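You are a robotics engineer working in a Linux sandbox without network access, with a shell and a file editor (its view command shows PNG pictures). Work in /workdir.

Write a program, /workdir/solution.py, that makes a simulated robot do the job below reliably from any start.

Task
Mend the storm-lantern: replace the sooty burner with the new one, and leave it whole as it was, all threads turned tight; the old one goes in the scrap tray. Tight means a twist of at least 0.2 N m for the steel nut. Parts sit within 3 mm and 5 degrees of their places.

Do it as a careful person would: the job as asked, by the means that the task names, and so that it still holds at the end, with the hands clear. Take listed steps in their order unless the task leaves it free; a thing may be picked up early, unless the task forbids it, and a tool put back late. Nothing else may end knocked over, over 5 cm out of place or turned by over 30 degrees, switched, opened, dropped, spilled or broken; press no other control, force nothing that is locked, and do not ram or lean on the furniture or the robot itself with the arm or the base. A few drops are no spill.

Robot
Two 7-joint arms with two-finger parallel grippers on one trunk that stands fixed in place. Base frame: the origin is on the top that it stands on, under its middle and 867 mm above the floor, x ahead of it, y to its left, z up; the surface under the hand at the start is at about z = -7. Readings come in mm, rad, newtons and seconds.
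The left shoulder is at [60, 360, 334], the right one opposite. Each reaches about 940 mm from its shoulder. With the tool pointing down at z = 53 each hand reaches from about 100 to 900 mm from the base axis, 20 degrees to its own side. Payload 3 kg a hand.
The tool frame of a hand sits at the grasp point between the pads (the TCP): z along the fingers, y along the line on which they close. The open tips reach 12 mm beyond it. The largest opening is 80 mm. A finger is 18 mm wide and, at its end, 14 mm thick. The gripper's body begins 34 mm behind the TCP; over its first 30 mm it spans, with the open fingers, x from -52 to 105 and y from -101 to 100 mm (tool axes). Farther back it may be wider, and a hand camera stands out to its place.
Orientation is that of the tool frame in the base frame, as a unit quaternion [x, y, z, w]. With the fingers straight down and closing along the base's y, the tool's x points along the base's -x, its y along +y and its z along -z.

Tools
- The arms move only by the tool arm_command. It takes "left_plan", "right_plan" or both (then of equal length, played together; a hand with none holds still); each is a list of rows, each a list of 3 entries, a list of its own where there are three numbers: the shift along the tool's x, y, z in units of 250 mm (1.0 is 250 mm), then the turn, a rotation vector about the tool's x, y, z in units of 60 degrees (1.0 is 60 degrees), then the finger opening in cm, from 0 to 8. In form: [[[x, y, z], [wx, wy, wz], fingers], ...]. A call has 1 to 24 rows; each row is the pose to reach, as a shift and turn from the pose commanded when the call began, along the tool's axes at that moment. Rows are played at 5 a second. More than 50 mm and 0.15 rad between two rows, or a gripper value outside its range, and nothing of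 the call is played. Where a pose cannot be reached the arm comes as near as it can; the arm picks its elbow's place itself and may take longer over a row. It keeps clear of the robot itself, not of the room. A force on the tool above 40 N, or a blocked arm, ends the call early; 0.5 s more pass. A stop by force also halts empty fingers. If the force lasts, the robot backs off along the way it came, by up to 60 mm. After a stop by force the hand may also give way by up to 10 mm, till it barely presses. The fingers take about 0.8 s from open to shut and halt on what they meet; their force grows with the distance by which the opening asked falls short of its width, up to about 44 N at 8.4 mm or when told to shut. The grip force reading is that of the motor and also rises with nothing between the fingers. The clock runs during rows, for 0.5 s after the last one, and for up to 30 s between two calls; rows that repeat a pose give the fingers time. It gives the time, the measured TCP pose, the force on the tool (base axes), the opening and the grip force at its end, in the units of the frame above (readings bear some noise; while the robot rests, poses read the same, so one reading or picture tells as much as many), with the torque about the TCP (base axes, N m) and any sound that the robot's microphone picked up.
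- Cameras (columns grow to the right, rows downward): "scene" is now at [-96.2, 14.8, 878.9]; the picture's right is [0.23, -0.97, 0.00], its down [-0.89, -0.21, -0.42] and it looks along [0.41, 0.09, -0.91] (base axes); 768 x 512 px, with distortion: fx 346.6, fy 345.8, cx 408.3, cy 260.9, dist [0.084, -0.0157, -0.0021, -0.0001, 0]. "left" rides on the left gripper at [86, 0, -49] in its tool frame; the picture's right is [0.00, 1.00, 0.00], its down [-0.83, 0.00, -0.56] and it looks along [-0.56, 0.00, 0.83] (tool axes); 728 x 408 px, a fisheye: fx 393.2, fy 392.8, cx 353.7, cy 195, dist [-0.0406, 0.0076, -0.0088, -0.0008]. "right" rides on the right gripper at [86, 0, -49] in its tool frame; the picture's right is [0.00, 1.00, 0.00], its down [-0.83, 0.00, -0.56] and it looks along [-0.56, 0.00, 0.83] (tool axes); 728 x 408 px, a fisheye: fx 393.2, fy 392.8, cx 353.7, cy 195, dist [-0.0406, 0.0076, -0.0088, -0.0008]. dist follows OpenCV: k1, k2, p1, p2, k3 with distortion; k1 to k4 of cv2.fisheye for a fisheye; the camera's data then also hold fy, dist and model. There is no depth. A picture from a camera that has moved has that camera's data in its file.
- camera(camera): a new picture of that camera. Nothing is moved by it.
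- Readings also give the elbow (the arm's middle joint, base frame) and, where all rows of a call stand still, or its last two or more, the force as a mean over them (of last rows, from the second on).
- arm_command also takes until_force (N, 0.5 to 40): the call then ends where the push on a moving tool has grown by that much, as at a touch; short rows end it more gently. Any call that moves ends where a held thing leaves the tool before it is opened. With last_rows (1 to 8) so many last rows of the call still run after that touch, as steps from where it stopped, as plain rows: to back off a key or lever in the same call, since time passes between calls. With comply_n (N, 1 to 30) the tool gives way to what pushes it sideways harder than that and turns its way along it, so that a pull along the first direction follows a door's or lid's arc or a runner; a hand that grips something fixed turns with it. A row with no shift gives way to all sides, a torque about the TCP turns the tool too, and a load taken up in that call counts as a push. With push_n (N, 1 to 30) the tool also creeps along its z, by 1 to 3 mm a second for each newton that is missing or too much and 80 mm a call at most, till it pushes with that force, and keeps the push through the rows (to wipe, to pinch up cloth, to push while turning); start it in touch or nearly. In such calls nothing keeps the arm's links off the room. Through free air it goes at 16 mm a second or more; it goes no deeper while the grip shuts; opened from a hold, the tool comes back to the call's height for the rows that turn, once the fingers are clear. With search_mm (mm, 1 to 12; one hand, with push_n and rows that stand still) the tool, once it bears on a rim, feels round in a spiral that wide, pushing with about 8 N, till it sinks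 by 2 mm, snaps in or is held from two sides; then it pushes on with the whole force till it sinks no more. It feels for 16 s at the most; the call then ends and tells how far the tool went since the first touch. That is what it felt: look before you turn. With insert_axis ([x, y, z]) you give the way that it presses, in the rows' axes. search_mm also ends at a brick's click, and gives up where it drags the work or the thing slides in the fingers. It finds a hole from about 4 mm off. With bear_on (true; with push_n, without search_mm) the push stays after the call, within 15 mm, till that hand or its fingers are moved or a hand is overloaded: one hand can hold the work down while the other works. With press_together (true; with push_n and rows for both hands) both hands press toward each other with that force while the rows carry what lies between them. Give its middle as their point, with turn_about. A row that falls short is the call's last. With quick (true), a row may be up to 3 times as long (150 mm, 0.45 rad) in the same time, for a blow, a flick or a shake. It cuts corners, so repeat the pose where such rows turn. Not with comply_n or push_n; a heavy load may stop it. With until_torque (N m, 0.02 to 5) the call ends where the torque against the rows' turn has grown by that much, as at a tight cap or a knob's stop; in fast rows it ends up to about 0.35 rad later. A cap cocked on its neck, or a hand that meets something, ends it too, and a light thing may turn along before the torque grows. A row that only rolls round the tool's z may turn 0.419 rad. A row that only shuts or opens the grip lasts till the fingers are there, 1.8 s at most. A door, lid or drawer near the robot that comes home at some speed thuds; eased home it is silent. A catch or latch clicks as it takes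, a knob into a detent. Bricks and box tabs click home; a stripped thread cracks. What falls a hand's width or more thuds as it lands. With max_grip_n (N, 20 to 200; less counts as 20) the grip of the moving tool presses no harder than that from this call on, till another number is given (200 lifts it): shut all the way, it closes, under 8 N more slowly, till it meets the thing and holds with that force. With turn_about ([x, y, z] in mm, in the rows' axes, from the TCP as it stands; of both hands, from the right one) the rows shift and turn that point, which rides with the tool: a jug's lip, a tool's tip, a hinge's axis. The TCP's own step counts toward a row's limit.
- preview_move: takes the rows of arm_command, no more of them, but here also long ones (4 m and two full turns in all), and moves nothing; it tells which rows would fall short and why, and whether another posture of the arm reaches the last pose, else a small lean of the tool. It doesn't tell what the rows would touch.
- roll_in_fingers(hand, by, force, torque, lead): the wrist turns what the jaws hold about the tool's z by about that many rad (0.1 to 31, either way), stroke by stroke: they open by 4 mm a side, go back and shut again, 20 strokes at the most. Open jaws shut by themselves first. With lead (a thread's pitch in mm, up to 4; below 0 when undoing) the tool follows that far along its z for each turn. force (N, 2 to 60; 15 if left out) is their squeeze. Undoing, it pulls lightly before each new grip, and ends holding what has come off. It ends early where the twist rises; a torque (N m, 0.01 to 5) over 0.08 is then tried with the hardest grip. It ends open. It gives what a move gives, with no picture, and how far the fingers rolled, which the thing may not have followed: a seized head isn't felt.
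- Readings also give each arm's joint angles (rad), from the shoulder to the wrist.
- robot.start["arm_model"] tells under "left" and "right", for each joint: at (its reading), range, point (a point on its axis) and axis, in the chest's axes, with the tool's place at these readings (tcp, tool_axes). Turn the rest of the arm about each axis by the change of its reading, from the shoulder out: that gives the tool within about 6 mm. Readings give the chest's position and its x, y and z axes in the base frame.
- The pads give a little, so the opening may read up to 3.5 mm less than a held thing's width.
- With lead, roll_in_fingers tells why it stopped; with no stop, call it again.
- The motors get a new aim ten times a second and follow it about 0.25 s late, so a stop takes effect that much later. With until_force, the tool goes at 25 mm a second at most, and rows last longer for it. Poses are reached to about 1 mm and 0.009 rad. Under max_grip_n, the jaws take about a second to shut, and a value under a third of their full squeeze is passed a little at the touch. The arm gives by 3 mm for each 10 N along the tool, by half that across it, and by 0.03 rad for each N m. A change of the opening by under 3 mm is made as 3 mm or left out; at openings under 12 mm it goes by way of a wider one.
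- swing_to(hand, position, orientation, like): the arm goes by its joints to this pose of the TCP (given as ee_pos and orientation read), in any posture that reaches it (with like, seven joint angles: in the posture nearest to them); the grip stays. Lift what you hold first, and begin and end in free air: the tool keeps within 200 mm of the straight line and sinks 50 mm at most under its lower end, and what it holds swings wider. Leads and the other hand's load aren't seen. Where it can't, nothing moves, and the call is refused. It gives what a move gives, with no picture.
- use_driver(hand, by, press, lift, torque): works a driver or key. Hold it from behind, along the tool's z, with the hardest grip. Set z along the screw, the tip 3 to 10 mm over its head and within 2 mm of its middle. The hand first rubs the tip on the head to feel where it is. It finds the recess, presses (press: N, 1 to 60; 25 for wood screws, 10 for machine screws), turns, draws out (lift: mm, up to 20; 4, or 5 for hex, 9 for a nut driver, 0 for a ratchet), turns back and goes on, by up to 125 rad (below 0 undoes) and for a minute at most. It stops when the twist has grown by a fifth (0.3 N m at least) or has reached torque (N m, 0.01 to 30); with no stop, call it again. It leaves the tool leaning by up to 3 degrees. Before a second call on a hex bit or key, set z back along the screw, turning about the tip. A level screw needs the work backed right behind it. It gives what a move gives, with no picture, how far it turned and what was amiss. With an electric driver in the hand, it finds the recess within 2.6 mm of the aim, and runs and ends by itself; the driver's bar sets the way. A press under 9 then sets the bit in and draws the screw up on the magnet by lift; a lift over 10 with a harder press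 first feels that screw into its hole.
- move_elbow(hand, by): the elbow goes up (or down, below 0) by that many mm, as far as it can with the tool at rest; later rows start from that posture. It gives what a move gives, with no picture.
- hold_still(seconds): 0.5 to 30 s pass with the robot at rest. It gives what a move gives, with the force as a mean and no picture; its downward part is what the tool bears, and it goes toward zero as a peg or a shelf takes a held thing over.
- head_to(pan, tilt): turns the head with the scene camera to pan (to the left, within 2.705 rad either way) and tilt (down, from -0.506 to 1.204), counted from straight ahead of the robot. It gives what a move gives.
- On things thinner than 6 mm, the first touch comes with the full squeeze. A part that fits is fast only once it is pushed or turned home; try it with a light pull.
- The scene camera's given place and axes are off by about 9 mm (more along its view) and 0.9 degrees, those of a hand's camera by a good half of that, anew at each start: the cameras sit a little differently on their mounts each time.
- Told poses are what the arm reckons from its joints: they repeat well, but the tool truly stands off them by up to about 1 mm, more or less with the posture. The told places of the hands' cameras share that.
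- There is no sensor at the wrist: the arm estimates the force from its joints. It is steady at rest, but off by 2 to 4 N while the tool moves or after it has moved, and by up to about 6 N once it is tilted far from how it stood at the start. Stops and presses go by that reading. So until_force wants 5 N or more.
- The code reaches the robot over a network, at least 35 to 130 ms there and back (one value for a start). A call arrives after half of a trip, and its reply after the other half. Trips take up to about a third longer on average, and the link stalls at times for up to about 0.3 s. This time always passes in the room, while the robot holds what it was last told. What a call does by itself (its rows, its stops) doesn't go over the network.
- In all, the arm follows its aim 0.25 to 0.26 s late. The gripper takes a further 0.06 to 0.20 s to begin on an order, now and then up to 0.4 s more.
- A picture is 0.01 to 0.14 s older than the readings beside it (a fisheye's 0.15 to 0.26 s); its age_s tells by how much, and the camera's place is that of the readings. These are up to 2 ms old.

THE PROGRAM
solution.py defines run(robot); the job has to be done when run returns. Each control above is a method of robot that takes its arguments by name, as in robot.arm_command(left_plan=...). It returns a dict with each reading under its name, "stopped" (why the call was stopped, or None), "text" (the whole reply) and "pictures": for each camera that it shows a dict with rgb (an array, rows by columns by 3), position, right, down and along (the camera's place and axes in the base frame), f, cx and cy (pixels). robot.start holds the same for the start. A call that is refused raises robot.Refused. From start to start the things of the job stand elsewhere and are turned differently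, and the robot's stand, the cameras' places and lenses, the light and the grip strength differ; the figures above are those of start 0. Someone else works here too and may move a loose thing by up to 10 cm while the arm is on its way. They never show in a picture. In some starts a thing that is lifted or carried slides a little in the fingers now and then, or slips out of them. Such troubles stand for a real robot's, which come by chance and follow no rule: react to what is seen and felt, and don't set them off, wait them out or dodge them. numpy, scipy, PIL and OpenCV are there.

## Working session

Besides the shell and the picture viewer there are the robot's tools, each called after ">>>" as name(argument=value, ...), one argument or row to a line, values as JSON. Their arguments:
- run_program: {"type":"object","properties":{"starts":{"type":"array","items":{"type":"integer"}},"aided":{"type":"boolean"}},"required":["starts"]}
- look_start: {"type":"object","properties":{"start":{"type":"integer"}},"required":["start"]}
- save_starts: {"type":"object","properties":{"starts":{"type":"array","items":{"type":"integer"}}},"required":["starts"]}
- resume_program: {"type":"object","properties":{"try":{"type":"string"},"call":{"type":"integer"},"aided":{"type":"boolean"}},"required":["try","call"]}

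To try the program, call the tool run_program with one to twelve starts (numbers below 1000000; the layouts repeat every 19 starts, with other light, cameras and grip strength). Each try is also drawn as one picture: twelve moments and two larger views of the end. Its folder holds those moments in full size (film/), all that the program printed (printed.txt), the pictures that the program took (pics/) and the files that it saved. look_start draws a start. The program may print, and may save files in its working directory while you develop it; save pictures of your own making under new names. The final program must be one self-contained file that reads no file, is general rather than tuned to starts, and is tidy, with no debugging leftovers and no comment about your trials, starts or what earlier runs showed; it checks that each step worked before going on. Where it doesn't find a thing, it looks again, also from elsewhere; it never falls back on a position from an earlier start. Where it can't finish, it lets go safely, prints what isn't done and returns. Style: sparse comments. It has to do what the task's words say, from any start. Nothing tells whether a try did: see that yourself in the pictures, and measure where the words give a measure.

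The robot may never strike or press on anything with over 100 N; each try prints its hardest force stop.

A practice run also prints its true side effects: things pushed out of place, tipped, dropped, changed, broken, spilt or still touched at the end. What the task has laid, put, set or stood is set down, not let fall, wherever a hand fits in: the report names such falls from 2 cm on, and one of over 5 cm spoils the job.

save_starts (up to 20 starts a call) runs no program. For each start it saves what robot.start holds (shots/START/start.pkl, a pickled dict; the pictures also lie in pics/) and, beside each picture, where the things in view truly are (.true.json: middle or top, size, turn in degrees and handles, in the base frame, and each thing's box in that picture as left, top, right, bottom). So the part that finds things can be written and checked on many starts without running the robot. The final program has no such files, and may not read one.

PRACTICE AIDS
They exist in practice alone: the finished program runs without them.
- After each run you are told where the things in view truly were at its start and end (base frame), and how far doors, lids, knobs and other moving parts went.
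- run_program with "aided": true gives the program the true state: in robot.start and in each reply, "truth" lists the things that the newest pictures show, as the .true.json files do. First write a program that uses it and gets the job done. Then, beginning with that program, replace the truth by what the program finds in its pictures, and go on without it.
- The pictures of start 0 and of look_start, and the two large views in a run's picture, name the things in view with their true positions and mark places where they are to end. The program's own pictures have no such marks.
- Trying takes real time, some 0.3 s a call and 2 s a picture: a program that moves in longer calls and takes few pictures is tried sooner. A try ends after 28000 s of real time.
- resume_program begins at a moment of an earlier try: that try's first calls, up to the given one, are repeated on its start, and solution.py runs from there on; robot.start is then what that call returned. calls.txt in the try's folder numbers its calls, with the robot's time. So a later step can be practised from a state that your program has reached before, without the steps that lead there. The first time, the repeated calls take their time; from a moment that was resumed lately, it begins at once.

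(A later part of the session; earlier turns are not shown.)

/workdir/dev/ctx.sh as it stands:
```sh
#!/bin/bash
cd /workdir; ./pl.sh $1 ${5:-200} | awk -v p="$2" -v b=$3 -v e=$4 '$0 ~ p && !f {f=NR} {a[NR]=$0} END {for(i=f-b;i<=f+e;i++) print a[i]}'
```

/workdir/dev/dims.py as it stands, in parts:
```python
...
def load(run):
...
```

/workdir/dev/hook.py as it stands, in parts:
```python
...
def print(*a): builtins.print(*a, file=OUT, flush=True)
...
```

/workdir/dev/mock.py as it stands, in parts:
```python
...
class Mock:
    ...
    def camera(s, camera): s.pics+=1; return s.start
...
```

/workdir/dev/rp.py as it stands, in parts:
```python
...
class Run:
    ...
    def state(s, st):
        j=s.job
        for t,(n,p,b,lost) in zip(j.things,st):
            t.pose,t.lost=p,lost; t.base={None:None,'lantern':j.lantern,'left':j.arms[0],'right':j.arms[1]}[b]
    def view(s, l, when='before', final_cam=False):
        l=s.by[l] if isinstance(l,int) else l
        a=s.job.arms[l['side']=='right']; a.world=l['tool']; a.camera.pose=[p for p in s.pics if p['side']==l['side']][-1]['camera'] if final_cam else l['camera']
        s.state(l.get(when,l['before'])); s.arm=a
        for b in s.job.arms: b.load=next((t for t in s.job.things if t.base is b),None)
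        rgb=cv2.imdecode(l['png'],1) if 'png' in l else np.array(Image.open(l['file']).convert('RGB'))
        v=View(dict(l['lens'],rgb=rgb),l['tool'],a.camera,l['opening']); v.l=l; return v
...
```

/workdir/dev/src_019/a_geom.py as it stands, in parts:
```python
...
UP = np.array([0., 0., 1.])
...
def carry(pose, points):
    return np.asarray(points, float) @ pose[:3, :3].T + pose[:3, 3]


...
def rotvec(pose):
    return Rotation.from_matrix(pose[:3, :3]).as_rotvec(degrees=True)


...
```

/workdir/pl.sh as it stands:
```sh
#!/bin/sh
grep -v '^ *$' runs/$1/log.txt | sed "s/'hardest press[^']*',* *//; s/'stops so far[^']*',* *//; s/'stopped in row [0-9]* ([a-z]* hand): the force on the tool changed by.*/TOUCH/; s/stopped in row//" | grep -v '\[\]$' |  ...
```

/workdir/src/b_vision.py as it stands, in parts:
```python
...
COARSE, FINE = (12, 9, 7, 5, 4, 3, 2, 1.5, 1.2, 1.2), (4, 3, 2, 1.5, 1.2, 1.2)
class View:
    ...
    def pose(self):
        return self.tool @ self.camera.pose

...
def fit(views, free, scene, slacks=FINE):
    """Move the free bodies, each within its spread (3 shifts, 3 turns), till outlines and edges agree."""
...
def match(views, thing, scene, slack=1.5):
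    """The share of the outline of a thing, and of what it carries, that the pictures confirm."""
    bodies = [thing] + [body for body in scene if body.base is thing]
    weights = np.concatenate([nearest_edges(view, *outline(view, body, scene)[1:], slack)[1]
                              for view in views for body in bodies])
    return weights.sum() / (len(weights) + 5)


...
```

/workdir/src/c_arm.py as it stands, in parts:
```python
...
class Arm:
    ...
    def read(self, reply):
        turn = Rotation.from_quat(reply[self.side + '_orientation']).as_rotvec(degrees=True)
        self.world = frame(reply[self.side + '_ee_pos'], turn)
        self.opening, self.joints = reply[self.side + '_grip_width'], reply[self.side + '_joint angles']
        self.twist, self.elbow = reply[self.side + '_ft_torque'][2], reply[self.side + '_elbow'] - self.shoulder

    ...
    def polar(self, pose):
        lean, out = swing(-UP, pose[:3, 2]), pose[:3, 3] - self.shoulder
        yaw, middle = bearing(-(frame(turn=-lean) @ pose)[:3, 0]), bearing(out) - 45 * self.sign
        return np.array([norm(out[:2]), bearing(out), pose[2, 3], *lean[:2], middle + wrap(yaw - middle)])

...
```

```bash
cd /workdir && dev/ctx.sh 020_start54 'the hand met something' 10 14 200; echo ...; dev/ctx.sh 020_start54 'Trying again: 11 .left' 22 30 200
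```

```text
 181.7 watch #104 l new burner [438 532 14] err [-3.5 -3.8 -0.2] s0.59
 188.3 grip #109 l [434.7 527.9 22.3] off [0.2 -0.3 -0.5] yaw 6 lean 0 w 32.8 gf 28.0 f [0.5 1.3 1.] elb 598 new burner [438 529 14] err [-3.5 -0.8 -0.2] tilt 0/1
 205.5 watch #115 l new burner [221 96 91] err [-1.4 -5.1 -5.9] tilt 7/1 s0.29 rel [-9.9 -0.1 6.1]
 218.7 #117 left [220.3 110.5 31.8] f [0.5, -0.1, 0.6] [TOUCH
 221.3 watch #120 l new burner [222 104 23] err [-3. 3.1 0.5] s0.52
Trying again: the new burner has moved
 221.3 DONE #120 prepare [] real 363
 233.1 swing l [-0.5 -0.4 0.2 2.7 0.1 1.4 -0.] [314 433 241] 
 234.2 watch #127 l lantern [293 372 92] err [-2.7 -3.2 0.1] yaw -96 e-1.4 s0.60 | nut [299 427 172] err [-2.5 -3.7 2.8] s0.73 rel [54.9 0.9 183.4]
 239.2 #131 left [302.9 425.6 194.2] f [0.8, 2.6, 3.0] [TOUCH
Trying again: the hand met something
 245.2 watch #137 l lantern [293 372 92] err [-1. -3.6 0.1] yaw -96 e-1.4 s0.62 | nut [299 427 172] err [-1. -4.1 3.3] s0.73 rel [54.9 1. 184.]
Trying again: the nut has not followed its thread
 252.8 watch #143 l lantern [293 372 92] err [-1.2 -3.7 0.1] yaw -96 e-1.4 s0.62 | nut [299 427 172] err [-1.1 -4.1 3.5] s0.71 rel [54.8 1.1 184.2]
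 259.7 grip #148 l [296.7 423.8 182.9] off [-1.2 0.9 -0.6] yaw 46 lean 30 w 26.1 gf 27.6 f [-0.9 4.2 0.5] elb 658 nut [299 427 172] err [-1.1 -4.1 3.5]
 261.8 turn 48 w 26.1 tz -0.1 [(92, -96), (173, -48), (172, -96)]
 269.3 watch #154 l lantern [293 373 92] err [-1.5 -3.9 0.1] yaw -96 e-0.6 s0.63 | nut [298 427 172] err [-0.3 -3.3 3.3] s0.73 rel [54.9 0.1 184.]
 276.2 grip #159 l [298.2 423.8 183.9] off [0.5 0.1 0.6] yaw 47 lean 30 w 26.1 gf 25.4 f [1. -0.5 -0.3] elb 658 nut [301 427 172] err [-3.3 -3.3 3.3]
 278.4 turn 48 w 25.8 tz -0.01 [(92, -95), (173, -4), (172, -95)]
 285.9 watch #165 l lantern [293 374 92] err [-1.1 -3.3 0.1] yaw -95 e-1.3 s0.61 | nut [298 429 173] err [-0.3 -3.8 2.8] s0.73 rel [54.9 0.2 184.4]
 292.6 grip #170 l [297.4 425.9 183.7] off [-0.3 0.7 -0.1] yaw 46 lean 30 w 25.8 gf 25.5 f [-1. 1.5 1.3] elb 658 nut [300 429 173] err [-2.3 -3.8 2.8]
 294.8 turn 48 w 25.8 tz 0.0 [(92, -95), (173, 46), (172, -95)]
 302.5 watch #176 l lantern [293 375 92] err [-1. -3.1 0.1] yaw -95 e-0.8 s0.60 | nut [298 430 173] err [-0.7 -3.5 2.8] s0.72 rel [54.9 0.2 184.5]
 309.4 grip #181 l [296.8 427.2 183.1] off [-0.5 0.7 -0.7] yaw 47 lean 30 w 26.4 gf 27.8 f [1.5 4.1 0.2] elb 658 nut [299 430 173] err [-1.7 -3.5 2.8]
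 311.6 turn 48 w 26.4 tz -0.02 [(92, -94), (173, 93), (172, -94)]
...
1852.0 turn -176 w 25.8 tz 0.18 [(93, -114), (176, 86), (7, -66)]
1866.0 swing l [-0.4 -0.7 -0.2 2.9 0.4 1.1 1.1] [320 437 266] 
1867.3 watch #1197 l lantern [304 371 92] err [0.9 -2.1 0.] yaw -113 e-1.4 s0.59 | nut [326 421 175] err [1.7 -2.3 2.7] s0.69 rel [54.7 -0.2 186.4]
1874.3 grip #1202 l [327.2 418.7 185.5] off [-0.5 -0. -0.2] yaw 102 lean 30 w 25.8 gf 18.8 f [-0.8 0.4 -0.1] elb 648 nut [327 422 175] err [0.7 -3.3 2.7]
1879.7 turn -180 w 25.8 tz 0.24 [(93, -117), (177, -94), (7, -66)]
1892.3 watch #1211 l lantern [305 370 92] err [1. -1.6 0.] yaw -117 e-1.4 s0.58 | nut [330 419 175] err [2.2 -2.5 2.2] s0.68 rel [54.7 -0.2 185.9]
1899.4 grip #1216 l [331.7 416.1 185.1] off [-0.5 -0.4 -0.1] yaw 99 lean 30 w 25.8 gf 19.6 f [-0.6 -1.6 -1.2] elb 650 nut [332 420 175] err [0.2 -3.5 2.2]
1905.5 turn -184 w 25.8 tz 0.22 [(93, -121), (176, 81), (7, -66)]
1917.4 watch #1226 l lantern [308 370 92] err [1. -2.6 0.] yaw -121 e-1.1 s0.60 | nut [337 417 174] err [1.3 -3.3 2.2] s0.70 rel [54.8 -0.2 184.9]
1924.5 grip #1231 l [337.8 413.5 184.5] off [-0.5 -0.3 0.3] yaw 95 lean 20 w 25.8 gf 17.5 f [-0.6 -0.3 0.1] elb 649 nut [338 417 174] err [0.3 -3.3 2.2]
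1929.9 turn -176 w 25.8 tz 0.09 [(93, -125), (174, -96), (7, -66)]
1941.8 watch #1240 l lantern [310 368 92] err [0.4 -2.3 0.] yaw -125 e-1.5 s0.57 | nut [342 413 174] err [1.3 -3.4 2.1] s0.74 rel [54.8 -0.3 184.7]
1948.8 grip #1245 l [342.7 410.4 183.6] off [-0.6 0.8 -0.5] yaw 97 lean 20 w 25.8 gf 18.9 f [0.8 -1.5 0.8] elb 650 nut [343 413 174] err [0.3 -3.4 2.1]
1954.2 turn -180 w 25.8 tz 0.13 [(93, -129), (175, 83), (7, -66)]
1966.6 watch #1254 l lantern [312 368 92] err [1.1 -2.3 0.] yaw -129 e-0.8 s0.53 | nut [346 411 173] err [2.4 -3.3 2.4] s0.74 rel [54.8 -0.3 184.1]
1971.7 grip #1257 l [347.5 407.8 183.7] off [-0.9 0.1 0.3] yaw 102 lean 20 w 25.8 gf 18.3 f [-3.4 -1.9 1.6] elb 650 nut [347 411 173] err [1.4 -3.3 2.4]
1977.9 turn -188 w 25.8 tz 0.15 [(93, -134), (174, -102), (7, -66)]
1992.5 swing l [-0.4 -0.8 0.2 2.9 0.2 1. 1.7] [348 408 266] 
1993.8 watch #1269 l lantern [315 368 92] err [0.5 -1.6 0.] yaw -134 e-2.3 s0.44 | nut [353 408 173] err [2.4 -3.3 0.9] s0.73 rel [55.2 0.1 182.6]
1999.5 grip #1272 l [354.4 404.3 181.4] off [-1. -0.4 -0.5] yaw 106 lean 0 w 26.4 gf 18.8 f [-3.7 1.2 0.7] elb 648 nut [354 408 173] err [1.4 -3.3 0.9]
2002.7 #1273 left [358.8 406.1 182.8] f [3.3, 2.0, -0.6] [' 11 (left hand): the held thing left the tool; the commanded pose is now the measured one']
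2002.7 turn -296 w 11.6 tz 0.17 [(95, -143), (177, 116), (7, -66)]
Trying again: 11 (left hand): the held thing left the tool; the commanded pose is now the measured one
2012.4 find #1279 1 s0.11 lantern [306 358 92] err [6.3 15. -7.4] yaw -144 e3.1
2012.4 watch #1279 l lantern [306 358 92] err [9.5 8.4 0.] yaw -144 e7.7 s0.07 | nut [351 391 172] err [4.3 13.4 1.5] s0.13 rel [55. 0. 182.2]
Trying again: the lantern is not where it was
2021.7 find #1283 1 s0.58 lantern [306 358 92] err [-1.4 0.7 -0.8] yaw -144 e-0.5
2021.7 located #1283 lantern [306 358 92] err [-1.4 0.7 -0.8] yaw -144 e-0.5 s0.58
2029.1 watch #1286 l lantern [306 358 92] err [-0.4 -2.2 0.] yaw -144 e-2.4 s0.52 | nut [351 391 172] err [0.6 -4.8 1.9] s0.69 rel [55.1 -0.2 182.5]
2036.0 grip #1291 l [350.9 386.1 181.2] off [-0.7 -0.1 -0.7] yaw 83 lean 0 w 26.4 gf 16.6 f [-0.2 0.3 -0.7] elb 645 nut [352 391 172] err [-0.4 -4.8 1.9]
2038.5 #1292 left [352.5 386.5 182.6] f [0.7, 0.9, -1.6] [' 8 (left hand): the held thing left the tool; the commanded pose is now the measured one']
2038.5 turn -272 w 11.9 tz -0.03 [(92, -165), (172, 91), (7, -66)]
Trying again: 8 (left hand): the held thing left the tool; the commanded pose is now the measured one
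2040.1 find #1294 1 s0.52 lantern [322 351 92] err [-3.3 -0.1 -1.6] yaw -165 e-0.9
2040.1 watch #1294 l lantern [322 351 92] err [-3.3 -0.1 -1.6] yaw -165 e-0.9 s0.52 | nut [375 365 172] err [-3. -0.7 -0.6] s0.55 rel [55. 0. 181.7]
Trying again: the lantern is not where it was
2052.0 swing l [-0.2 -1. 0.2 2.8 0.2 1.3 -0.5] [319 351 343] 
2053.0 find #1301 1 s0.66 lantern [322 351 92] err [-3.2 -0.7 2.1] yaw -165 e-1.0
2053.0 located #1301 lantern [322 351 92] err [-3.2 -0.7 2.1] yaw -165 e-1.0 s0.66
2061.8 swing l [-0.3 -0.7 0.3 2.9 0.2 0.9 1.1] [372 363 249] 
2062.8 watch #1307 l lantern [322 351 92] err [-1.9 -1.7 -0.] yaw -165 e-1.5 s0.56 | nut [375 365 172] err [0. -3.9 1.4] s0.65 rel [56.2 -1.4 182.1]
2070.5 grip #1312 l [374.2 360.8 181.3] off [-0.8 -0.3 -0.1] yaw 75 lean 0 w 25.8 gf 19.0 f [-3. 0.5 1.6] elb 651 nut [376 365 172] err [-1. -3.9 1.4]
2072.8 turn -120 w 20.9 tz 0.36 [(92, 177), (172, 70), (7, -66)]
2077.5 find #1317 1 s0.47 lantern [332 351 92] err [-0.9 -3.3 2.1] yaw 176 e-1.8
2077.5 watch #1317 l lantern [332 351 92] err [-0.9 -3.3 2.1] yaw 176 e-1.8 s0.47 | nut [387 348 172] err [-1.1 -5.9 2.8] s0.53 rel [55. 0. 181.4]
Trying again: the lantern is not where it was
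2088.8 find #1321 1 s0.58 lantern [332 351 92] err [-1.5 0.6 0.3] yaw 176 e-1.0
2088.8 located #1321 lantern [332 351 92] err [-1.5 0.6 0.3] yaw 176 e-1.0 s0.58
2096.2 watch #1324 l lantern [332 351 92] err [-1.9 -0.8 0.] yaw 176 e-1.6 s0.58 | nut [387 348 172] err [-1. -4.4 1.2] s0.65 rel [56.3 -1.1 181.9]
2103.4 grip #1329 l [386. 344.4 180.7] off [-0. 0.8 -0.5] yaw 56 lean 0 w 25.8 gf 18.5 f [-1.4 -1.4 -0.9] elb 655 nut [388 348 172] err [-2. -4.4 1.2]
2105.2 turn -109.29848051054205 w 26.1 tz 0.17 [(92, 168), (172, 60), (7, -66)]
2108.9 DONE #1332 run_down ['nut'] real 2816
2117.6 swing l [0.5 -0.5 -1.2 1.9 -0.4 1.4 0.1] [380 770 449] 
```

```bash
cd /workdir && ./pl.sh 020_start54 170 | head -32 | grep -v swing; for d in runs/020_start* runs/019_start*; do ./pl.sh ${d#runs/} 170 | grep calibrated | sed "s/^/${d#runs/} /"; done | awk '{print}' | cut -c1-150
```

```text
 6.0 DONE #2 draw_back [] real 4
 33.6 find #24 4 s0.56 lantern [293 372 92] err [-9. -3.9 5.2] yaw -96 e-0.6
 50.2 find #30 1 s0.63 lantern [293 372 92] err [4.7 2.6 -9.6] yaw -96 e0.4
 50.2 located #30 lantern [293 372 92] err [4.7 2.6 -9.6] yaw -96 e0.4 s0.63
 70.4 calibrated right [84. 1.7 -57.] [-27.4 -26.3 87.5] lantern [293 372 92] err [0.6 -0.3 -0.5] yaw -96 e-0.0
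 117.4 calibrated left [83.1 2.1 -48.8] [-28. -27.4 87.5] lantern [293 372 92] err [-2.5 1.1 0.] yaw -96 e-0.9
 117.4 find #81 4 s0.48 new burner [438 532 14] err [1.4 -5. 7.5]
 117.4 find #81 4 s0.68 scrap tray [302 125 11] err [0.2 -0.8 2.] yaw -96 e-0.5
 135.6 find #86 1 s0.67 new burner [438 532 14] err [-0.6 0.3 -1.]
 135.6 located #86 new burner [438 532 14] err [-0.6 0.3 -1.] s0.67
 151.9 find #94 1 s0.73 scrap tray [302 125 11] err [0.6 -1.3 1.] yaw -96 e-0.2
 151.9 located #94 scrap tray [302 125 11] err [0.6 -1.3 1.] yaw -96 e-0.2 s0.73
 151.9 DONE #94 get_bearings [] real 224
 151.9 DONE #94 allot [] real 272
 181.7 watch #104 l new burner [438 532 14] err [-3.5 -3.8 -0.2] s0.59
 188.3 grip #109 l [434.7 527.9 22.3] off [0.2 -0.3 -0.5] yaw 6 lean 0 w 32.8 gf 28.0 f [0.5 1.3 1.] elb 598 new burner [438 529 14] err [-3.5 -0.8 -0.2] tilt 0/1
 205.5 watch #115 l new burner [221 96 91] err [-1.4 -5.1 -5.9] tilt 7/1 s0.29 rel [-9.9 -0.1 6.1]
020_start50  70.3 calibrated right [78.7 3. -49.1] [-26.7 -26.8 87.] lantern [237 -95 98] err [-0.2 -0. -0.2] yaw -56 e-0.3
020_start50  103.8 calibrated left [84.3 -1. -38.2] [-27. -26.7 86.4] lantern [237 -95 98] err [-0.2 -0. -0.2] yaw -56 e-0.2
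020_start51  63.7 calibrated right [88.4 -1.6 -51.4] [-27.1 -26.5 87.1] lantern [226 -2 92] err [0. -0.1 -1.] yaw -88 e0.2
020_start51  102.4 calibrated left [87.5 2.8 -47.9] [-27.5 -26.9 87.2] lantern [226 -2 92] err [0.3 0.1 -0.4] yaw -88 e0.1
020_start52  70.4 calibrated right [87.1 -0.4 -55.1] [-27.7 -26.3 87.] lantern [243 -84 101] err [-0.3 -0.3 -0.] yaw -82 e-0.3
020_start52  103.1 calibrated left [91.3 -2.2 -48.5] [-26.8 -27. 87.] lantern [243 -84 101] err [0. -0.5 -0.2] yaw -82 e-0.3
020_start53  67.3 calibrated right [83.2 -0. -48.1] [-26.4 -26.9 87.2] lantern [230 151 94] err [0.9 0.1 -1.1] yaw -105 e0.4
020_start53  106.7 calibrated left [90.6 -1.1 -46.3] [-27.1 -27.3 86.6] lantern [230 151 94] err [-0.1 -0. -0.8] yaw -105 e0.3
020_start54  70.4 calibrated right [84. 1.7 -57.] [-27.4 -26.3 87.5] lantern [293 372 92] err [0.6 -0.3 -0.5] yaw -96 e-0.0
020_start54  117.4 calibrated left [83.1 2.1 -48.8] [-28. -27.4 87.5] lantern [293 372 92] err [-2.5 1.1 0.] yaw -96 e-0.9
020_start55  72.0 calibrated right [82.8 2.4 -52.] [-27.4 -27.1 87.] lantern [250 7 101] err [0.1 0.3 -0.9] yaw -67 e0.1
020_start55  111.6 calibrated left [91.7 5.3 -54.9] [-27.6 -27.1 87.1] lantern [250 7 101] err [0.6 0.3 -0.7] yaw -67 e0.1
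020_start56  63.5 calibrated right [88.3 -3.5 -44.8] [-27.3 -27.3 87.3] lantern [249 109 95] err [0.1 -0.7 -0.4] yaw -90 e0.2
020_start56  102.6 calibrated left [82.9 -0.4 -46.1] [-26.8 -27.1 86.4] lantern [249 109 95] err [0.1 0.2 -0.7] yaw -90 e0.2
020_start60  66.1 calibrated right [90.2 0.5 -54.9] [-27.3 -27.2 87.] lantern [273 106 100] err [0.1 0.3 -0.5] yaw -105 e0.3
020_start60  111.2 calibrated left [84.4 -1.9 -43.] [-26.6 -26.6 86.4] lantern [273 106 100] err [0.3 -0. -0.5] yaw -105 e0.3
020_start61  65.8 calibrated right [81.8 -4.9 -44.3] [-27.1 -27.2 87.] lantern [224 190 99] err [0.5 0.1 -1.] yaw -79 e0.5
020_start61  110.7 calibrated left [92.1 3. -51.1] [-27. -26.7 87.] lantern [224 190 99] err [0.4 0.1 -0.5] yaw -79 e0.2
020_start65  71.1 calibrated right [92.1 3.5 -53.7] [-27.4 -26.8 86.8] lantern [276 38 93] err [-0.4 0.5 -0.7] yaw -91 e0.3
020_start65  110.8 calibrated left [82.5 -2.3 -48.8] [-27.3 -26.5 87.1] lantern [276 38 93] err [-0.5 0.5 -1.1] yaw -91 e0.4
020_start66  70.0 calibrated right [86.2 -4.3 -42.] [-27.8 -27.4 86.9] lantern [219 -134 95] err [0.3 -0.6 -0.2] yaw -65 e0.4
020_start66  105.4 calibrated left [82.7 2. -36.9] [-27.4 -26.4 87.] lantern [219 -134 95] err [1. -0.2 1.3] yaw -65 e0.7
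020_start68  61.5 calibrated right [91.6 -3.7 -45.7] [-27.8 -27.9 87.1] lantern [260 55 95] err [0.2 -0.4 -0.4] yaw -79 e0.1
020_start68  99.2 calibrated left [83.3 7.2 -44.1] [-26.8 -26.9 87.1] lantern [260 55 95] err [0.4 -0.2 -0.5] yaw -79 e0.3
019_start38  67.0 calibrated right [88.1 3.5 -46.2] [-27.4 -27.1 87.] lantern [242 142 99] err [-0. 0.1 -1.1] yaw -102 e0.3
019_start38  112.0 calibrated left [87.3 -0.5 -51.7] [-26.5 -26.9 87.1] lantern [242 142 99] err [-0.3 0.4 -1.2] yaw -102 e0.2
019_start39  70.8 calibrated right [86.4 -2.7 -49.2] [-27. -27. 86.7] lantern [248 -30 99] err [-0. -0.7 -0.5] yaw -102 e0.4
019_start39  104.0 calibrated left [88.9 2.1 -53.9] [-27.1 -26.7 86.8] lantern [248 -30 99] err [0.2 -0.4 -0.] yaw -102 e0.4
019_start40  72.4 calibrated left [88.6 -0.5 -49.] [-27. -26.8 87.6] lantern [234 -165 95] err [0.2 -0.7 -0.5] yaw -130 e0.5
019_start40  108.0 calibrated right [86.2 -1.5 -52.3] [-27. -26.8 86.7] lantern [234 -165 95] err [1. -0.9 -0.9] yaw -130 e0.3
019_start41  61.9 calibrated right [80.9 3. -41.3] [-27.2 -26.7 86.9] lantern [273 106 96] err [0.2 -0.3 -0.2] yaw -105 e0.3
019_start41  108.2 calibrated left [90.1 0.7 -49.7] [-27.4 -26.3 87.6] lantern [273 106 96] err [0.4 -0.1 0.2] yaw -105 e0.3
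019_start42  63.9 calibrated right [88.9 2.8 -52.1] [-27. -26.9 87.1] lantern [224 190 100] err [0.2 0.8 -0.3] yaw -79 e0.6
019_start42  107.7 calibrated left [89.7 -2.7 -51.9] [-27.3 -27.2 87.4] lantern [224 190 100] err [0.4 0.2 0.1] yaw -79 e0.3
019_start43  66.5 calibrated right [90.2 -2.9 -56.3] [-27.7 -26.9 87.2] lantern [258 32 95] err [0.4 -0.6 -0.6] yaw -114 e0.3
019_start43  104.1 calibrated left [95.9 4.2 -54.1] [-26.6 -27.8 87.1] lantern [258 32 95] err [-0.1 -0.9 0.1] yaw -114 e0.2
019_start44  73.8 calibrated right [88. -1.2 -56.6] [-27.3 -26.8 87.3] lantern [292 -80 96] err [-0.5 0.2 -1.] yaw -91 e0.5
019_start44  108.5 calibrated left [76. 1.3 -37.7] [-27.1 -26.5 87.1] lantern [292 -80 96] err [-0.4 -0.3 -0.8] yaw -91 e0.2
019_start45  71.8 calibrated left [77.1 -1.9 -39.1] [-27.8 -26.5 86.9] lantern [225 -183 93] err [0.6 0.4 -1.2] yaw -69 e0.1
019_start45  108.2 calibrated right [86. -2.5 -44.9] [-27.1 -26.8 87.3] lantern [225 -183 93] err [-0. -0.6 -0.7] yaw -69 e-0.0
019_start46  64.1 calibrated right [82.9 -0.2 -47.2] [-27.1 -26.9 87.3] lantern [276 39 97] err [-0.3 -0.4 -1.1] yaw -91 e0.4
019_start46  101.7 calibrated left [80.8 1.5 -38.6] [-27.3 -26.3 87.2] lantern [276 39 97] err [-0.2 -0.6 -0.5] yaw -91 e0.4
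019_start47  66.5 calibrated right [84. 0.3 -50.5] [-27.1 -26.5 87.5] lantern [219 -134 98] err [0.3 -0.6 -0.6] yaw -65 e0.2
019_start47  100.7 calibrated left [80.5 2.2 -40.6] [-26.9 -27.7 87.1] lantern [219 -134 98] err [0.6 -0.3 -1.] yaw -65 e0.3
019_start48  64.2 calibrated right [88.1 -1.3 -55.5] [-26.2 -26.8 87.1] lantern [238 -118 96] err [-0.2 -0.2 -1.] yaw -83 e-0.5
019_start48  97.7 calibrated left [88. 3. -50.1] [-27. -26.6 87.2] lantern [238 -118 96] err [-0.3 0. -1.1] yaw -83 e-0.3
019_start49  56.8 calibrated right [89.9 -2.6 -53.4] [-27.4 -27. 87.] lantern [260 55 100] err [0.5 -0.5 -0.8] yaw -79 e0.2
019_start49  94.6 calibrated left [85.8 -4.3 -52.5] [-27.4 -27.1 86.6] lantern [260 55 100] err [0.1 -0.5 -0.7] yaw -79 e0.2
```

```bash
cd /workdir && cat > dev/t20.py <<'EOF'
exec(open('dev/rp.py').read())
for name in sys.argv[1:]:
    r=Run(name); j=r.job
    txt=open(f'runs/{name}/log.txt').read()
    import re
    n0=int(re.search(r'located #(\d+)',txt).group(1)); n1=int(re.search(r'find #(\d+) 4 s\S+ new burner',txt).group(1))
    P=[l for l in r.pics if n0<l['n']<=n1]
    V=[r.view(l,final_cam=True) for l in P]
    r.state(next(l for l in r.pics if l['n']>n1)['before'])
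    tr=[x for x in P[-1]['truth'] if x['name']=='red lantern tank'][0]
    scene=[t for t in j.things if t is j.lantern or t.base is j.lantern]
    if len(sys.argv)<3:
      for v,l in zip(V,P):
        a=j.arms[l['side']=='right']; print(l['n'],l['side'],v.tool[:3,3],a.polar(v.tool)[3:],'%.2f'%match([v],j.lantern,scene))
    def show(): print(name,[ (a.camera.pose[:3,3],rotvec(a.camera.pose)) for a in j.arms], carry(j.lantern.world,UP*92.7)-tr['centre'],np.array([match([v],j.lantern,scene) for v in V]).mean().round(3))
    show()
    free={j.lantern:(9,9,9,.01,.01,9),**{a.camera:(4,4,4,.6,.6,.6) for a in j.arms}}
    t=time.time(); fit(V,free,scene,(18,14)+COARSE); show()
EOF
python3 dev/t20.py 020_start54 | sed 's/array//g'; python3 dev/t20.py 020_start66 020_start50 020_start53| sed 's/array//g'
```

```text
33 right [297.6 374.6 240.4] [ -0.   -0.3 117.1] 0.17
36 right [298.1 374.5 239.9] [-0.1 -0.1 57.1] 0.16
39 right [298.1 374.4 240.2] [ 0.1 -0.1 -2.9] 0.23
42 right [297.8 374.8 240. ] [ -0.   -0.1 177. ] 0.23
48 right [297.7 374.5 240.2] [ -0.1  -0.1 236.9] 0.18
57 left [321.1 346.2 240.5] [ 16.9  18.5 -42.3] 0.45
63 left [393.4 376.7 248.9] [  -0.    -0.2 -102. ] 0.40
69 left [393.4 376.5 248.9] [  -0.    -0.  -161.9] 0.50
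75 left [393.4 376.9 248.5] [ 0.1  0.2 17.6] 0.37
81 left [393.4 376.8 249.1] [ 0.2  0.3 77.9] 0.50
020_start54 [(([ 83.1,   2.1, -48.8]), ([-28. , -27.4,  87.5])), (([ 84. ,   1.7, -57. ]), ([-27.4, -26.3,  87.5]))] [-2.5  1.1  0. ] 0.318
020_start54 [(([ 78. ,   4. , -47.7]), ([-26.9, -26.9,  86.7])), (([ 84.2,   1.6, -57.4]), ([-27.5, -26.3,  87.4]))] [ 0.4 -0.3  0.2] 0.55
020_start66 [(([ 82.7,   2. , -36.9]), ([-27.4, -26.4,  87. ])), (([ 86.2,  -4.3, -42. ]), ([-27.8, -27.4,  86.9]))] [ 1.  -0.2  1.3] 0.594
020_start66 [(([ 82.8,   2.5, -35.3]), ([-27.4, -26.6,  87.2])), (([ 86.1,  -4.7, -41.9]), ([-27.9, -27.4,  86.7]))] [ 0.8 -0.4 -0.1] 0.671
020_start50 [(([ 84.3,  -1. , -38.2]), ([-27. , -26.7,  86.4])), (([ 78.7,   3. , -49.1]), ([-26.7, -26.8,  87. ]))] [-0.2 -0.  -0.2] 0.699
020_start50 [(([ 84.3,  -1. , -38.2]), ([-27. , -26.7,  86.4])), (([ 78.7,   2.9, -49.1]), ([-26.7, -26.8,  87. ]))] [-0.2 -0.  -0.2] 0.7
020_start53 [(([ 90.6,  -1.1, -46.3]), ([-27.1, -27.3,  86.6])), (([ 83.2,  -0. , -48.1]), ([-26.4, -26.9,  87.2]))] [-0.1 -0.  -0.8] 0.601
020_start53 [(([ 90.5,  -0.1, -46. ]), ([-27. , -27.4,  87. ])), (([ 83.3,   0.4, -48.1]), ([-26.4, -27.1,  87.4]))] [ 0.8  0.1 -0.8] 0.684
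```

```bash
cd /workdir && dev/ctx.sh 020_start65 'leant' 6 16 260; cat dev/t6.py; cat dev/t7.py; cat runs/020_start65/printed.txt | head
```

```text
 149.9 DONE #82 get_bearings [] real 195
 149.9 DONE #82 allot [] real 253
 173.1 swing r [0.5 -0.5 -1.2 1.9 -0.4 1.4 0.1] [380 -770 450] 
 180.4 swing l [0.4 -0.6 -0.1 2.8 0.1 1.9 0.2] [197 284 299] 
 183.1 watch #91 l new burner [171 290 23] err [-0.5 0.4 -0.5] s0.74
 188.1 grip #94 l [170.9 290.4 19.7] off [0.4 0. 0.2] yaw -12 lean 50 w 33.3 gf 30.0 f [0.3 1. -0.9] elb 609 new burner [171 291 23] err [-0.5 -0.6 -0.5]
 190.4 #95 left [170.1 290.7 20.1] f [-2.1, 2.8, -1.3] ['the left forearm leant on something, up to 44 N', ' 1 (left hand): the arm was blocked (forearm on something outside); the commanded pose is now th']
Trying again: 1 (left hand): the arm was blocked (forearm on something outside); the commanded pose is now the measured one
 200.5 #96 left [169.3 290.3 321.6] f [-1.0, 1.3, -2.4] ['the left forearm leant on something, up to 19 N']
 205.5 swing l [0.4 -0.5 -0.2 2.6 0.5 1.8 0.7] [280 220 352] 
 208.2 watch #102 l new burner [280 221 93] err [0.2 -0.2 -0.4] tilt 1/1 s0.70 rel [9.3 0. -7.7]
 213.8 #104 left [279.6 220. 19.8] f [-0.2, 1.0, 0.4] [TOUCH
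 216.4 watch #107 l new burner [280 220 23] err [-0.9 -0.3 -1.1] s0.72
 216.4 DONE #107 prepare [] real 367
 233.1 swing l [1.1 -0.7 -0.1 2.6 -0.1 1.2 -3.3] [276 93 379] 
 235.2 watch #115 l lantern [276 37 93] err [-0.1 0.5 -1.1] yaw -91 e0.5 s0.66 | nut [277 92 173] err [-0.6 0.7 -0.9] s0.67 rel [55.2 0.1 180.9]
 241.9 grip #120 l [276.3 92.9 180.2] off [-0.1 0.2 0.1] yaw -244 lean 0 w 26.2 gf 38.1 f [-0.9 1.5 0.7] elb 659 nut [277 92 173] err [-0.6 0.7 -0.9]
 245.3 turn 296 w 26.1 tz -0.05 [(93, -90), (174, -155), (173, -90)]
 253.1 watch #125 l lantern [276 38 93] err [-0.2 0. -1.1] yaw -90 e-0.4 s0.66 | nut [277 93 173] err [-0.8 0.2 -0.1] s0.66 rel [55.1 0. 181.7]
 260.0 grip #130 l [276.2 93.1 180.9] off [0. -0.1 -0.] yaw -244 lean 0 w 26.4 gf 30.1 f [-0.9 1.5 0.7] elb 657 nut [276 93 173] err [0.2 0.2 -0.1]
 263.4 turn 296 w 26.4 tz -0.14 [(93, -90), (174, 141), (173, -90)]
 269.7 watch #135 l lantern [276 38 93] err [-0.2 -0.1 -1.1] yaw -90 e-0.3 s0.68 | nut [276 93 174] err [0.1 -0. -0.1] s0.67 rel [55. -0. 182.7]
 276.6 grip #140 l [276. 93.5 181.5] off [-0.1 0.5 -0.4] yaw -244 lean 0 w 26.2 gf 29.7 f [-0.7 1.7 0.7] elb 656 nut [277 93 174] err [-0.9 -0. -0.1]
exec(open('dev/rp.py').read())
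np.set_printoptions(precision=2, suppress=True, linewidth=200)
r=Run(sys.argv[1]); want=list(map(int,sys.argv[2:]))
for l in r.log:
    if l['kind']=='call' and l['n'] in want:
        a=r.job.arms[l['side']=='right']; a.read(l['rep']); c,f,o=a.posture(a.world); ax=a.world[:3,2]
        print(l['n'],a.world[:3,3].round(),'axis',ax,'q',np.array(a.joints),'elb',np.round(l['rep'][l['side']+'_elbow']),'model c',(c+a.shoulder).round(),'span %.0f q6 %.2f'%(norm(c),np.arctan2(f@o,f@ax)),'strain %.1f'%a.strain(a.world))
exec(open('dev/rp.py').read())
ims=[]
for s in sys.argv[2:]:
    r=Run(f'{sys.argv[1]}_start{s}'); t=time.time(); im=bench_pic(r).crop((360,0,720,135)); print(s,len(r.B.clutter),'%.1f'%(time.time()-t),end='; '); ImageDraw.Draw(im).text((2,2),s,fill=(255,255,0)); ims.append(im)
    pickle.dump(vars(r.B),open(f'dev/bench_{int(s)%19}.pkl','wb'))
sheet(ims,2,2)
```

```bash
cd /workdir && python3 dev/t7.py 020 53 65 54 50 2>&1 | tail -5
```

```text
53 3714 1.4; 65 3770 1.4; 54 3522 1.3; 50 3627 1.3; 
```

View /workdir/v/a.png

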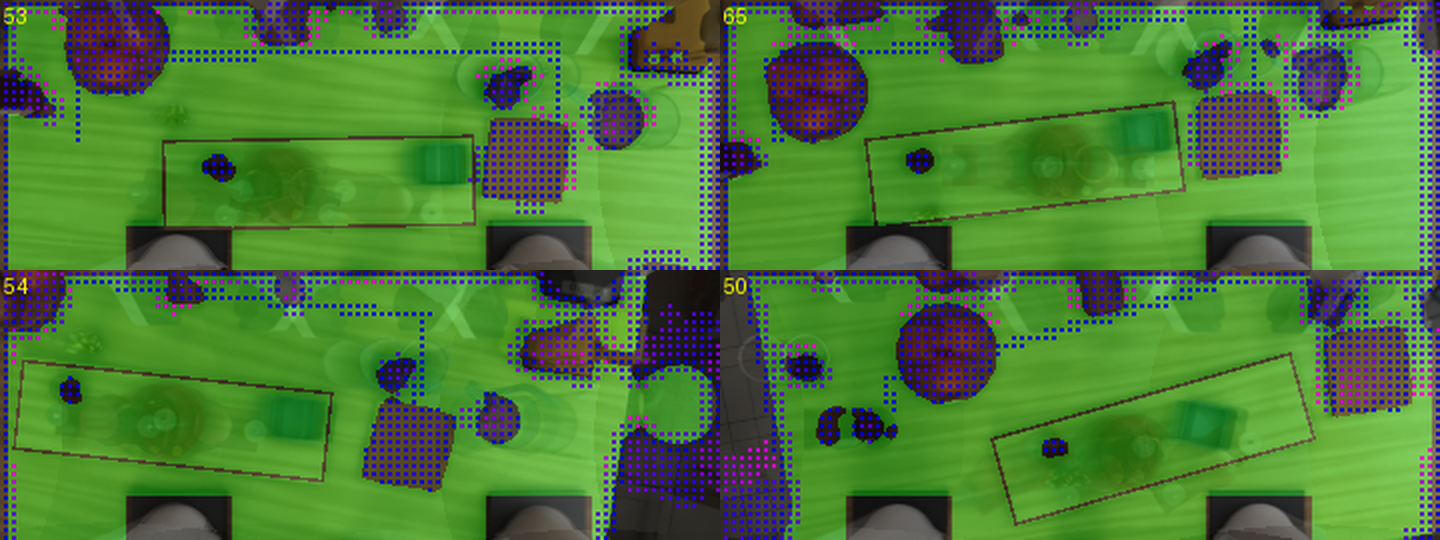

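```bash
cd /workdir && python3 dev/t6.py 020_start65 90 92 93 94 95 96; grep -n -B1 -A3 'leant' runs/020_start65/calls.txt | cut -c1-250 | head; python3 - <<'EOF'
import pickle
L=pickle.load(open('/workdir/runs/020_start65/log.pkl','rb'))
for l in L:
    if l['kind']=='call' and l['n'] in (95,):
        print(l['rep']['text'][-700:]); 
p=[l for l in L if l['kind']=='pic' and l['n']<100]
seen={}
for l in p:
    for x in l['truth']: seen[x['name']+str(x.get('centre',x.get('top')))]=x
for k,x in seen.items(): print(k,x.get('size'),x.get('yaw'))
EOF
```

```text
90 [198. 285.  42.] axis [-0.75  0.16 -0.64] q [ 0.46  0.24 -0.07  2.85  0.19  0.93 -0.01] elb [201. 296. 622.] model c [300. 272. 242.] span 271 q6 0.92 strain 5.9
92 [187. 287.  39.] axis [-0.75  0.16 -0.64] q [ 0.47  0.24 -0.06  2.88  0.2   0.9  -0.02] elb [200. 295. 622.] model c [289. 275. 239.] span 262 q6 0.89 strain 6.7
93 [171. 290.  20.] axis [-0.75  0.16 -0.64] q [ 0.46  0.31 -0.04  2.9   0.24  0.81 -0.04] elb [219. 284. 609.] model c [273. 278. 220.] span 255 q6 0.79 strain 8.9
94 [171. 290.  20.] axis [-0.75  0.16 -0.64] q [ 0.46  0.31 -0.04  2.9   0.24  0.81 -0.04] elb [219. 284. 609.] model c [273. 278. 220.] span 255 q6 0.79 strain 8.9
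95 [170. 291.  20.] axis [-0.75  0.16 -0.64] q [ 1.53  0.56 -0.84  2.85  0.82  1.06 -0.47] elb [130. 147. 571.] model c [272. 279. 220.] span 254 q6 0.79 strain 9.1
96 [169. 290. 322.] axis [-0.75  0.16 -0.64] q [ 1.04 -0.92 -0.64  2.79 -0.05  1.94  0.61] elb [ -5. 567. 578.] model c [273. 284. 521.] span 293 q6 1.97 strain 4.9
 571.1]
right_ee_pos: [379.7, -770.1, 450.1]
right_orientation: [0.34, 0.94, 0.0, 0.001]
right_wrist_force: [0.8, -0.6, 0.5]
right_ft_torque: [0.19, 0.19, -0.04]
right_grip_width: 80.0
right_finger_force: 0.1
right_joint angles: [0.51, -0.478, -1.176, 1.901, -0.44, 1.447, 0.129]
right_elbow: [-5.0, -483.9, 628.9]
left joints allow a turn about the tool's z of: [0.0, -0.524]
the left forearm leant on something, up to 44 N
chest position: [0.1, 0.0, 333.8]
chest axes: [[1.0, 0.0, 0.0002], [0.0, 1.0, 0.0], [-0.0002, 0.0, 1.0]]
head pan, tilt: [0.07, 1.138]
stops so far: 1
stopped in row 1 (left hand): the arm was blocked (forearm on something outside); the commanded pose is now the measured one
red lantern tank[276.0, 38.0, 93.0] [144.0, 144.0, 185.0] -91.0
new burner[171.0, 290.0, 23.0] [34.0, 34.0, 46.0] 152.0
glass chimney[276.0, 38.0, 104.0] [56.0, 55.0, 110.0] -91.0
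red lantern hood[276.0, 38.0, 173.0] [138.0, 66.0, 43.0] -91.0
steel nut[276.0, 93.0, 173.0] [27.0, 27.0, 15.0] -91.0
steel nut[275.0, -17.0, 173.0] [27.0, 27.0, 15.0] -91.0
sooty burner[276.0, 38.0, 62.0] [34.0, 34.0, 46.0] -91.0
scrap[331.0, -131.0, 4.0] [94.0, 74.0] -83.0
nut cracker lever[645.0, 214.0, 197.0] None None
lantern work board[267.0, 108.0, -5.0] [620.0, 176.0, 9.0] -83.0
soda bottle[557.0, -8.0, 91.0] [80.0, 76.0, 200.0] -83.0
burner stand[278.0, 310.0, 7.0] [52.0, 52.0, 14.0] -83.0
pecan[557.0, 118.0, 1.0] [38.0, 21.0, 21.0] -3.0
pressing cup[628.0, 484.0, 193.0] None None
orange half[369.0, 513.0, 22.0] [74.0, 74.0, 37.0] -83.0
orange half[439.0, 483.0, 22.0] [74.0, 74.0, 37.0] -83.0
orange half[430.0, 558.0, 22.0] [74.0, 74.0, 37.0] -83.0
round serving board[413.0, 518.0, -3.0] [196.0, 196.0, 12.0] -83.0
coffee caddy[277.0, 683.0, 33.0] [72.0, 68.0, 85.0] -83.0
water jug[432.0, -456.0, 66.0] [147.0, 95.0, 150.0] 67.0
wind-up lamp switch[580.0, -529.0, 124.0] None None
filter tap[608.0, -345.0, 178.0] None None
coffee bean jar[395.0, 788.0, 41.0] [74.0, 72.0, 100.0] -83.0
wind-up lamp[583.0, -559.0, 56.0] [144.0, 84.0, 130.0] -83.0
wiping cloth[326.0, -321.0, -6.0] None None
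filter top[747.0, -328.0, 341.0] [184.0, 184.0, 110.0] -83.0
mug[464.0, -268.0, 37.0] [118.0, 78.0, 92.0] -63.0
scrap tray[331.0, -131.0, 11.0] [100.0, 80.0, 22.0] -83.0
soda maker head[735.0, -108.0, 317.0] None None
pecan[563.0, 63.0, 1.0] [38.0, 21.0, 21.0] -3.0
pecan[601.0, 123.0, 1.0] [38.0, 21.0, 21.0] -3.0
pecan[608.0, 68.0, 1.0] [38.0, 21.0, 21.0] -3.0
tumbler[584.0, 348.0, 34.0] [68.0, 65.0, 85.0] -83.0
```

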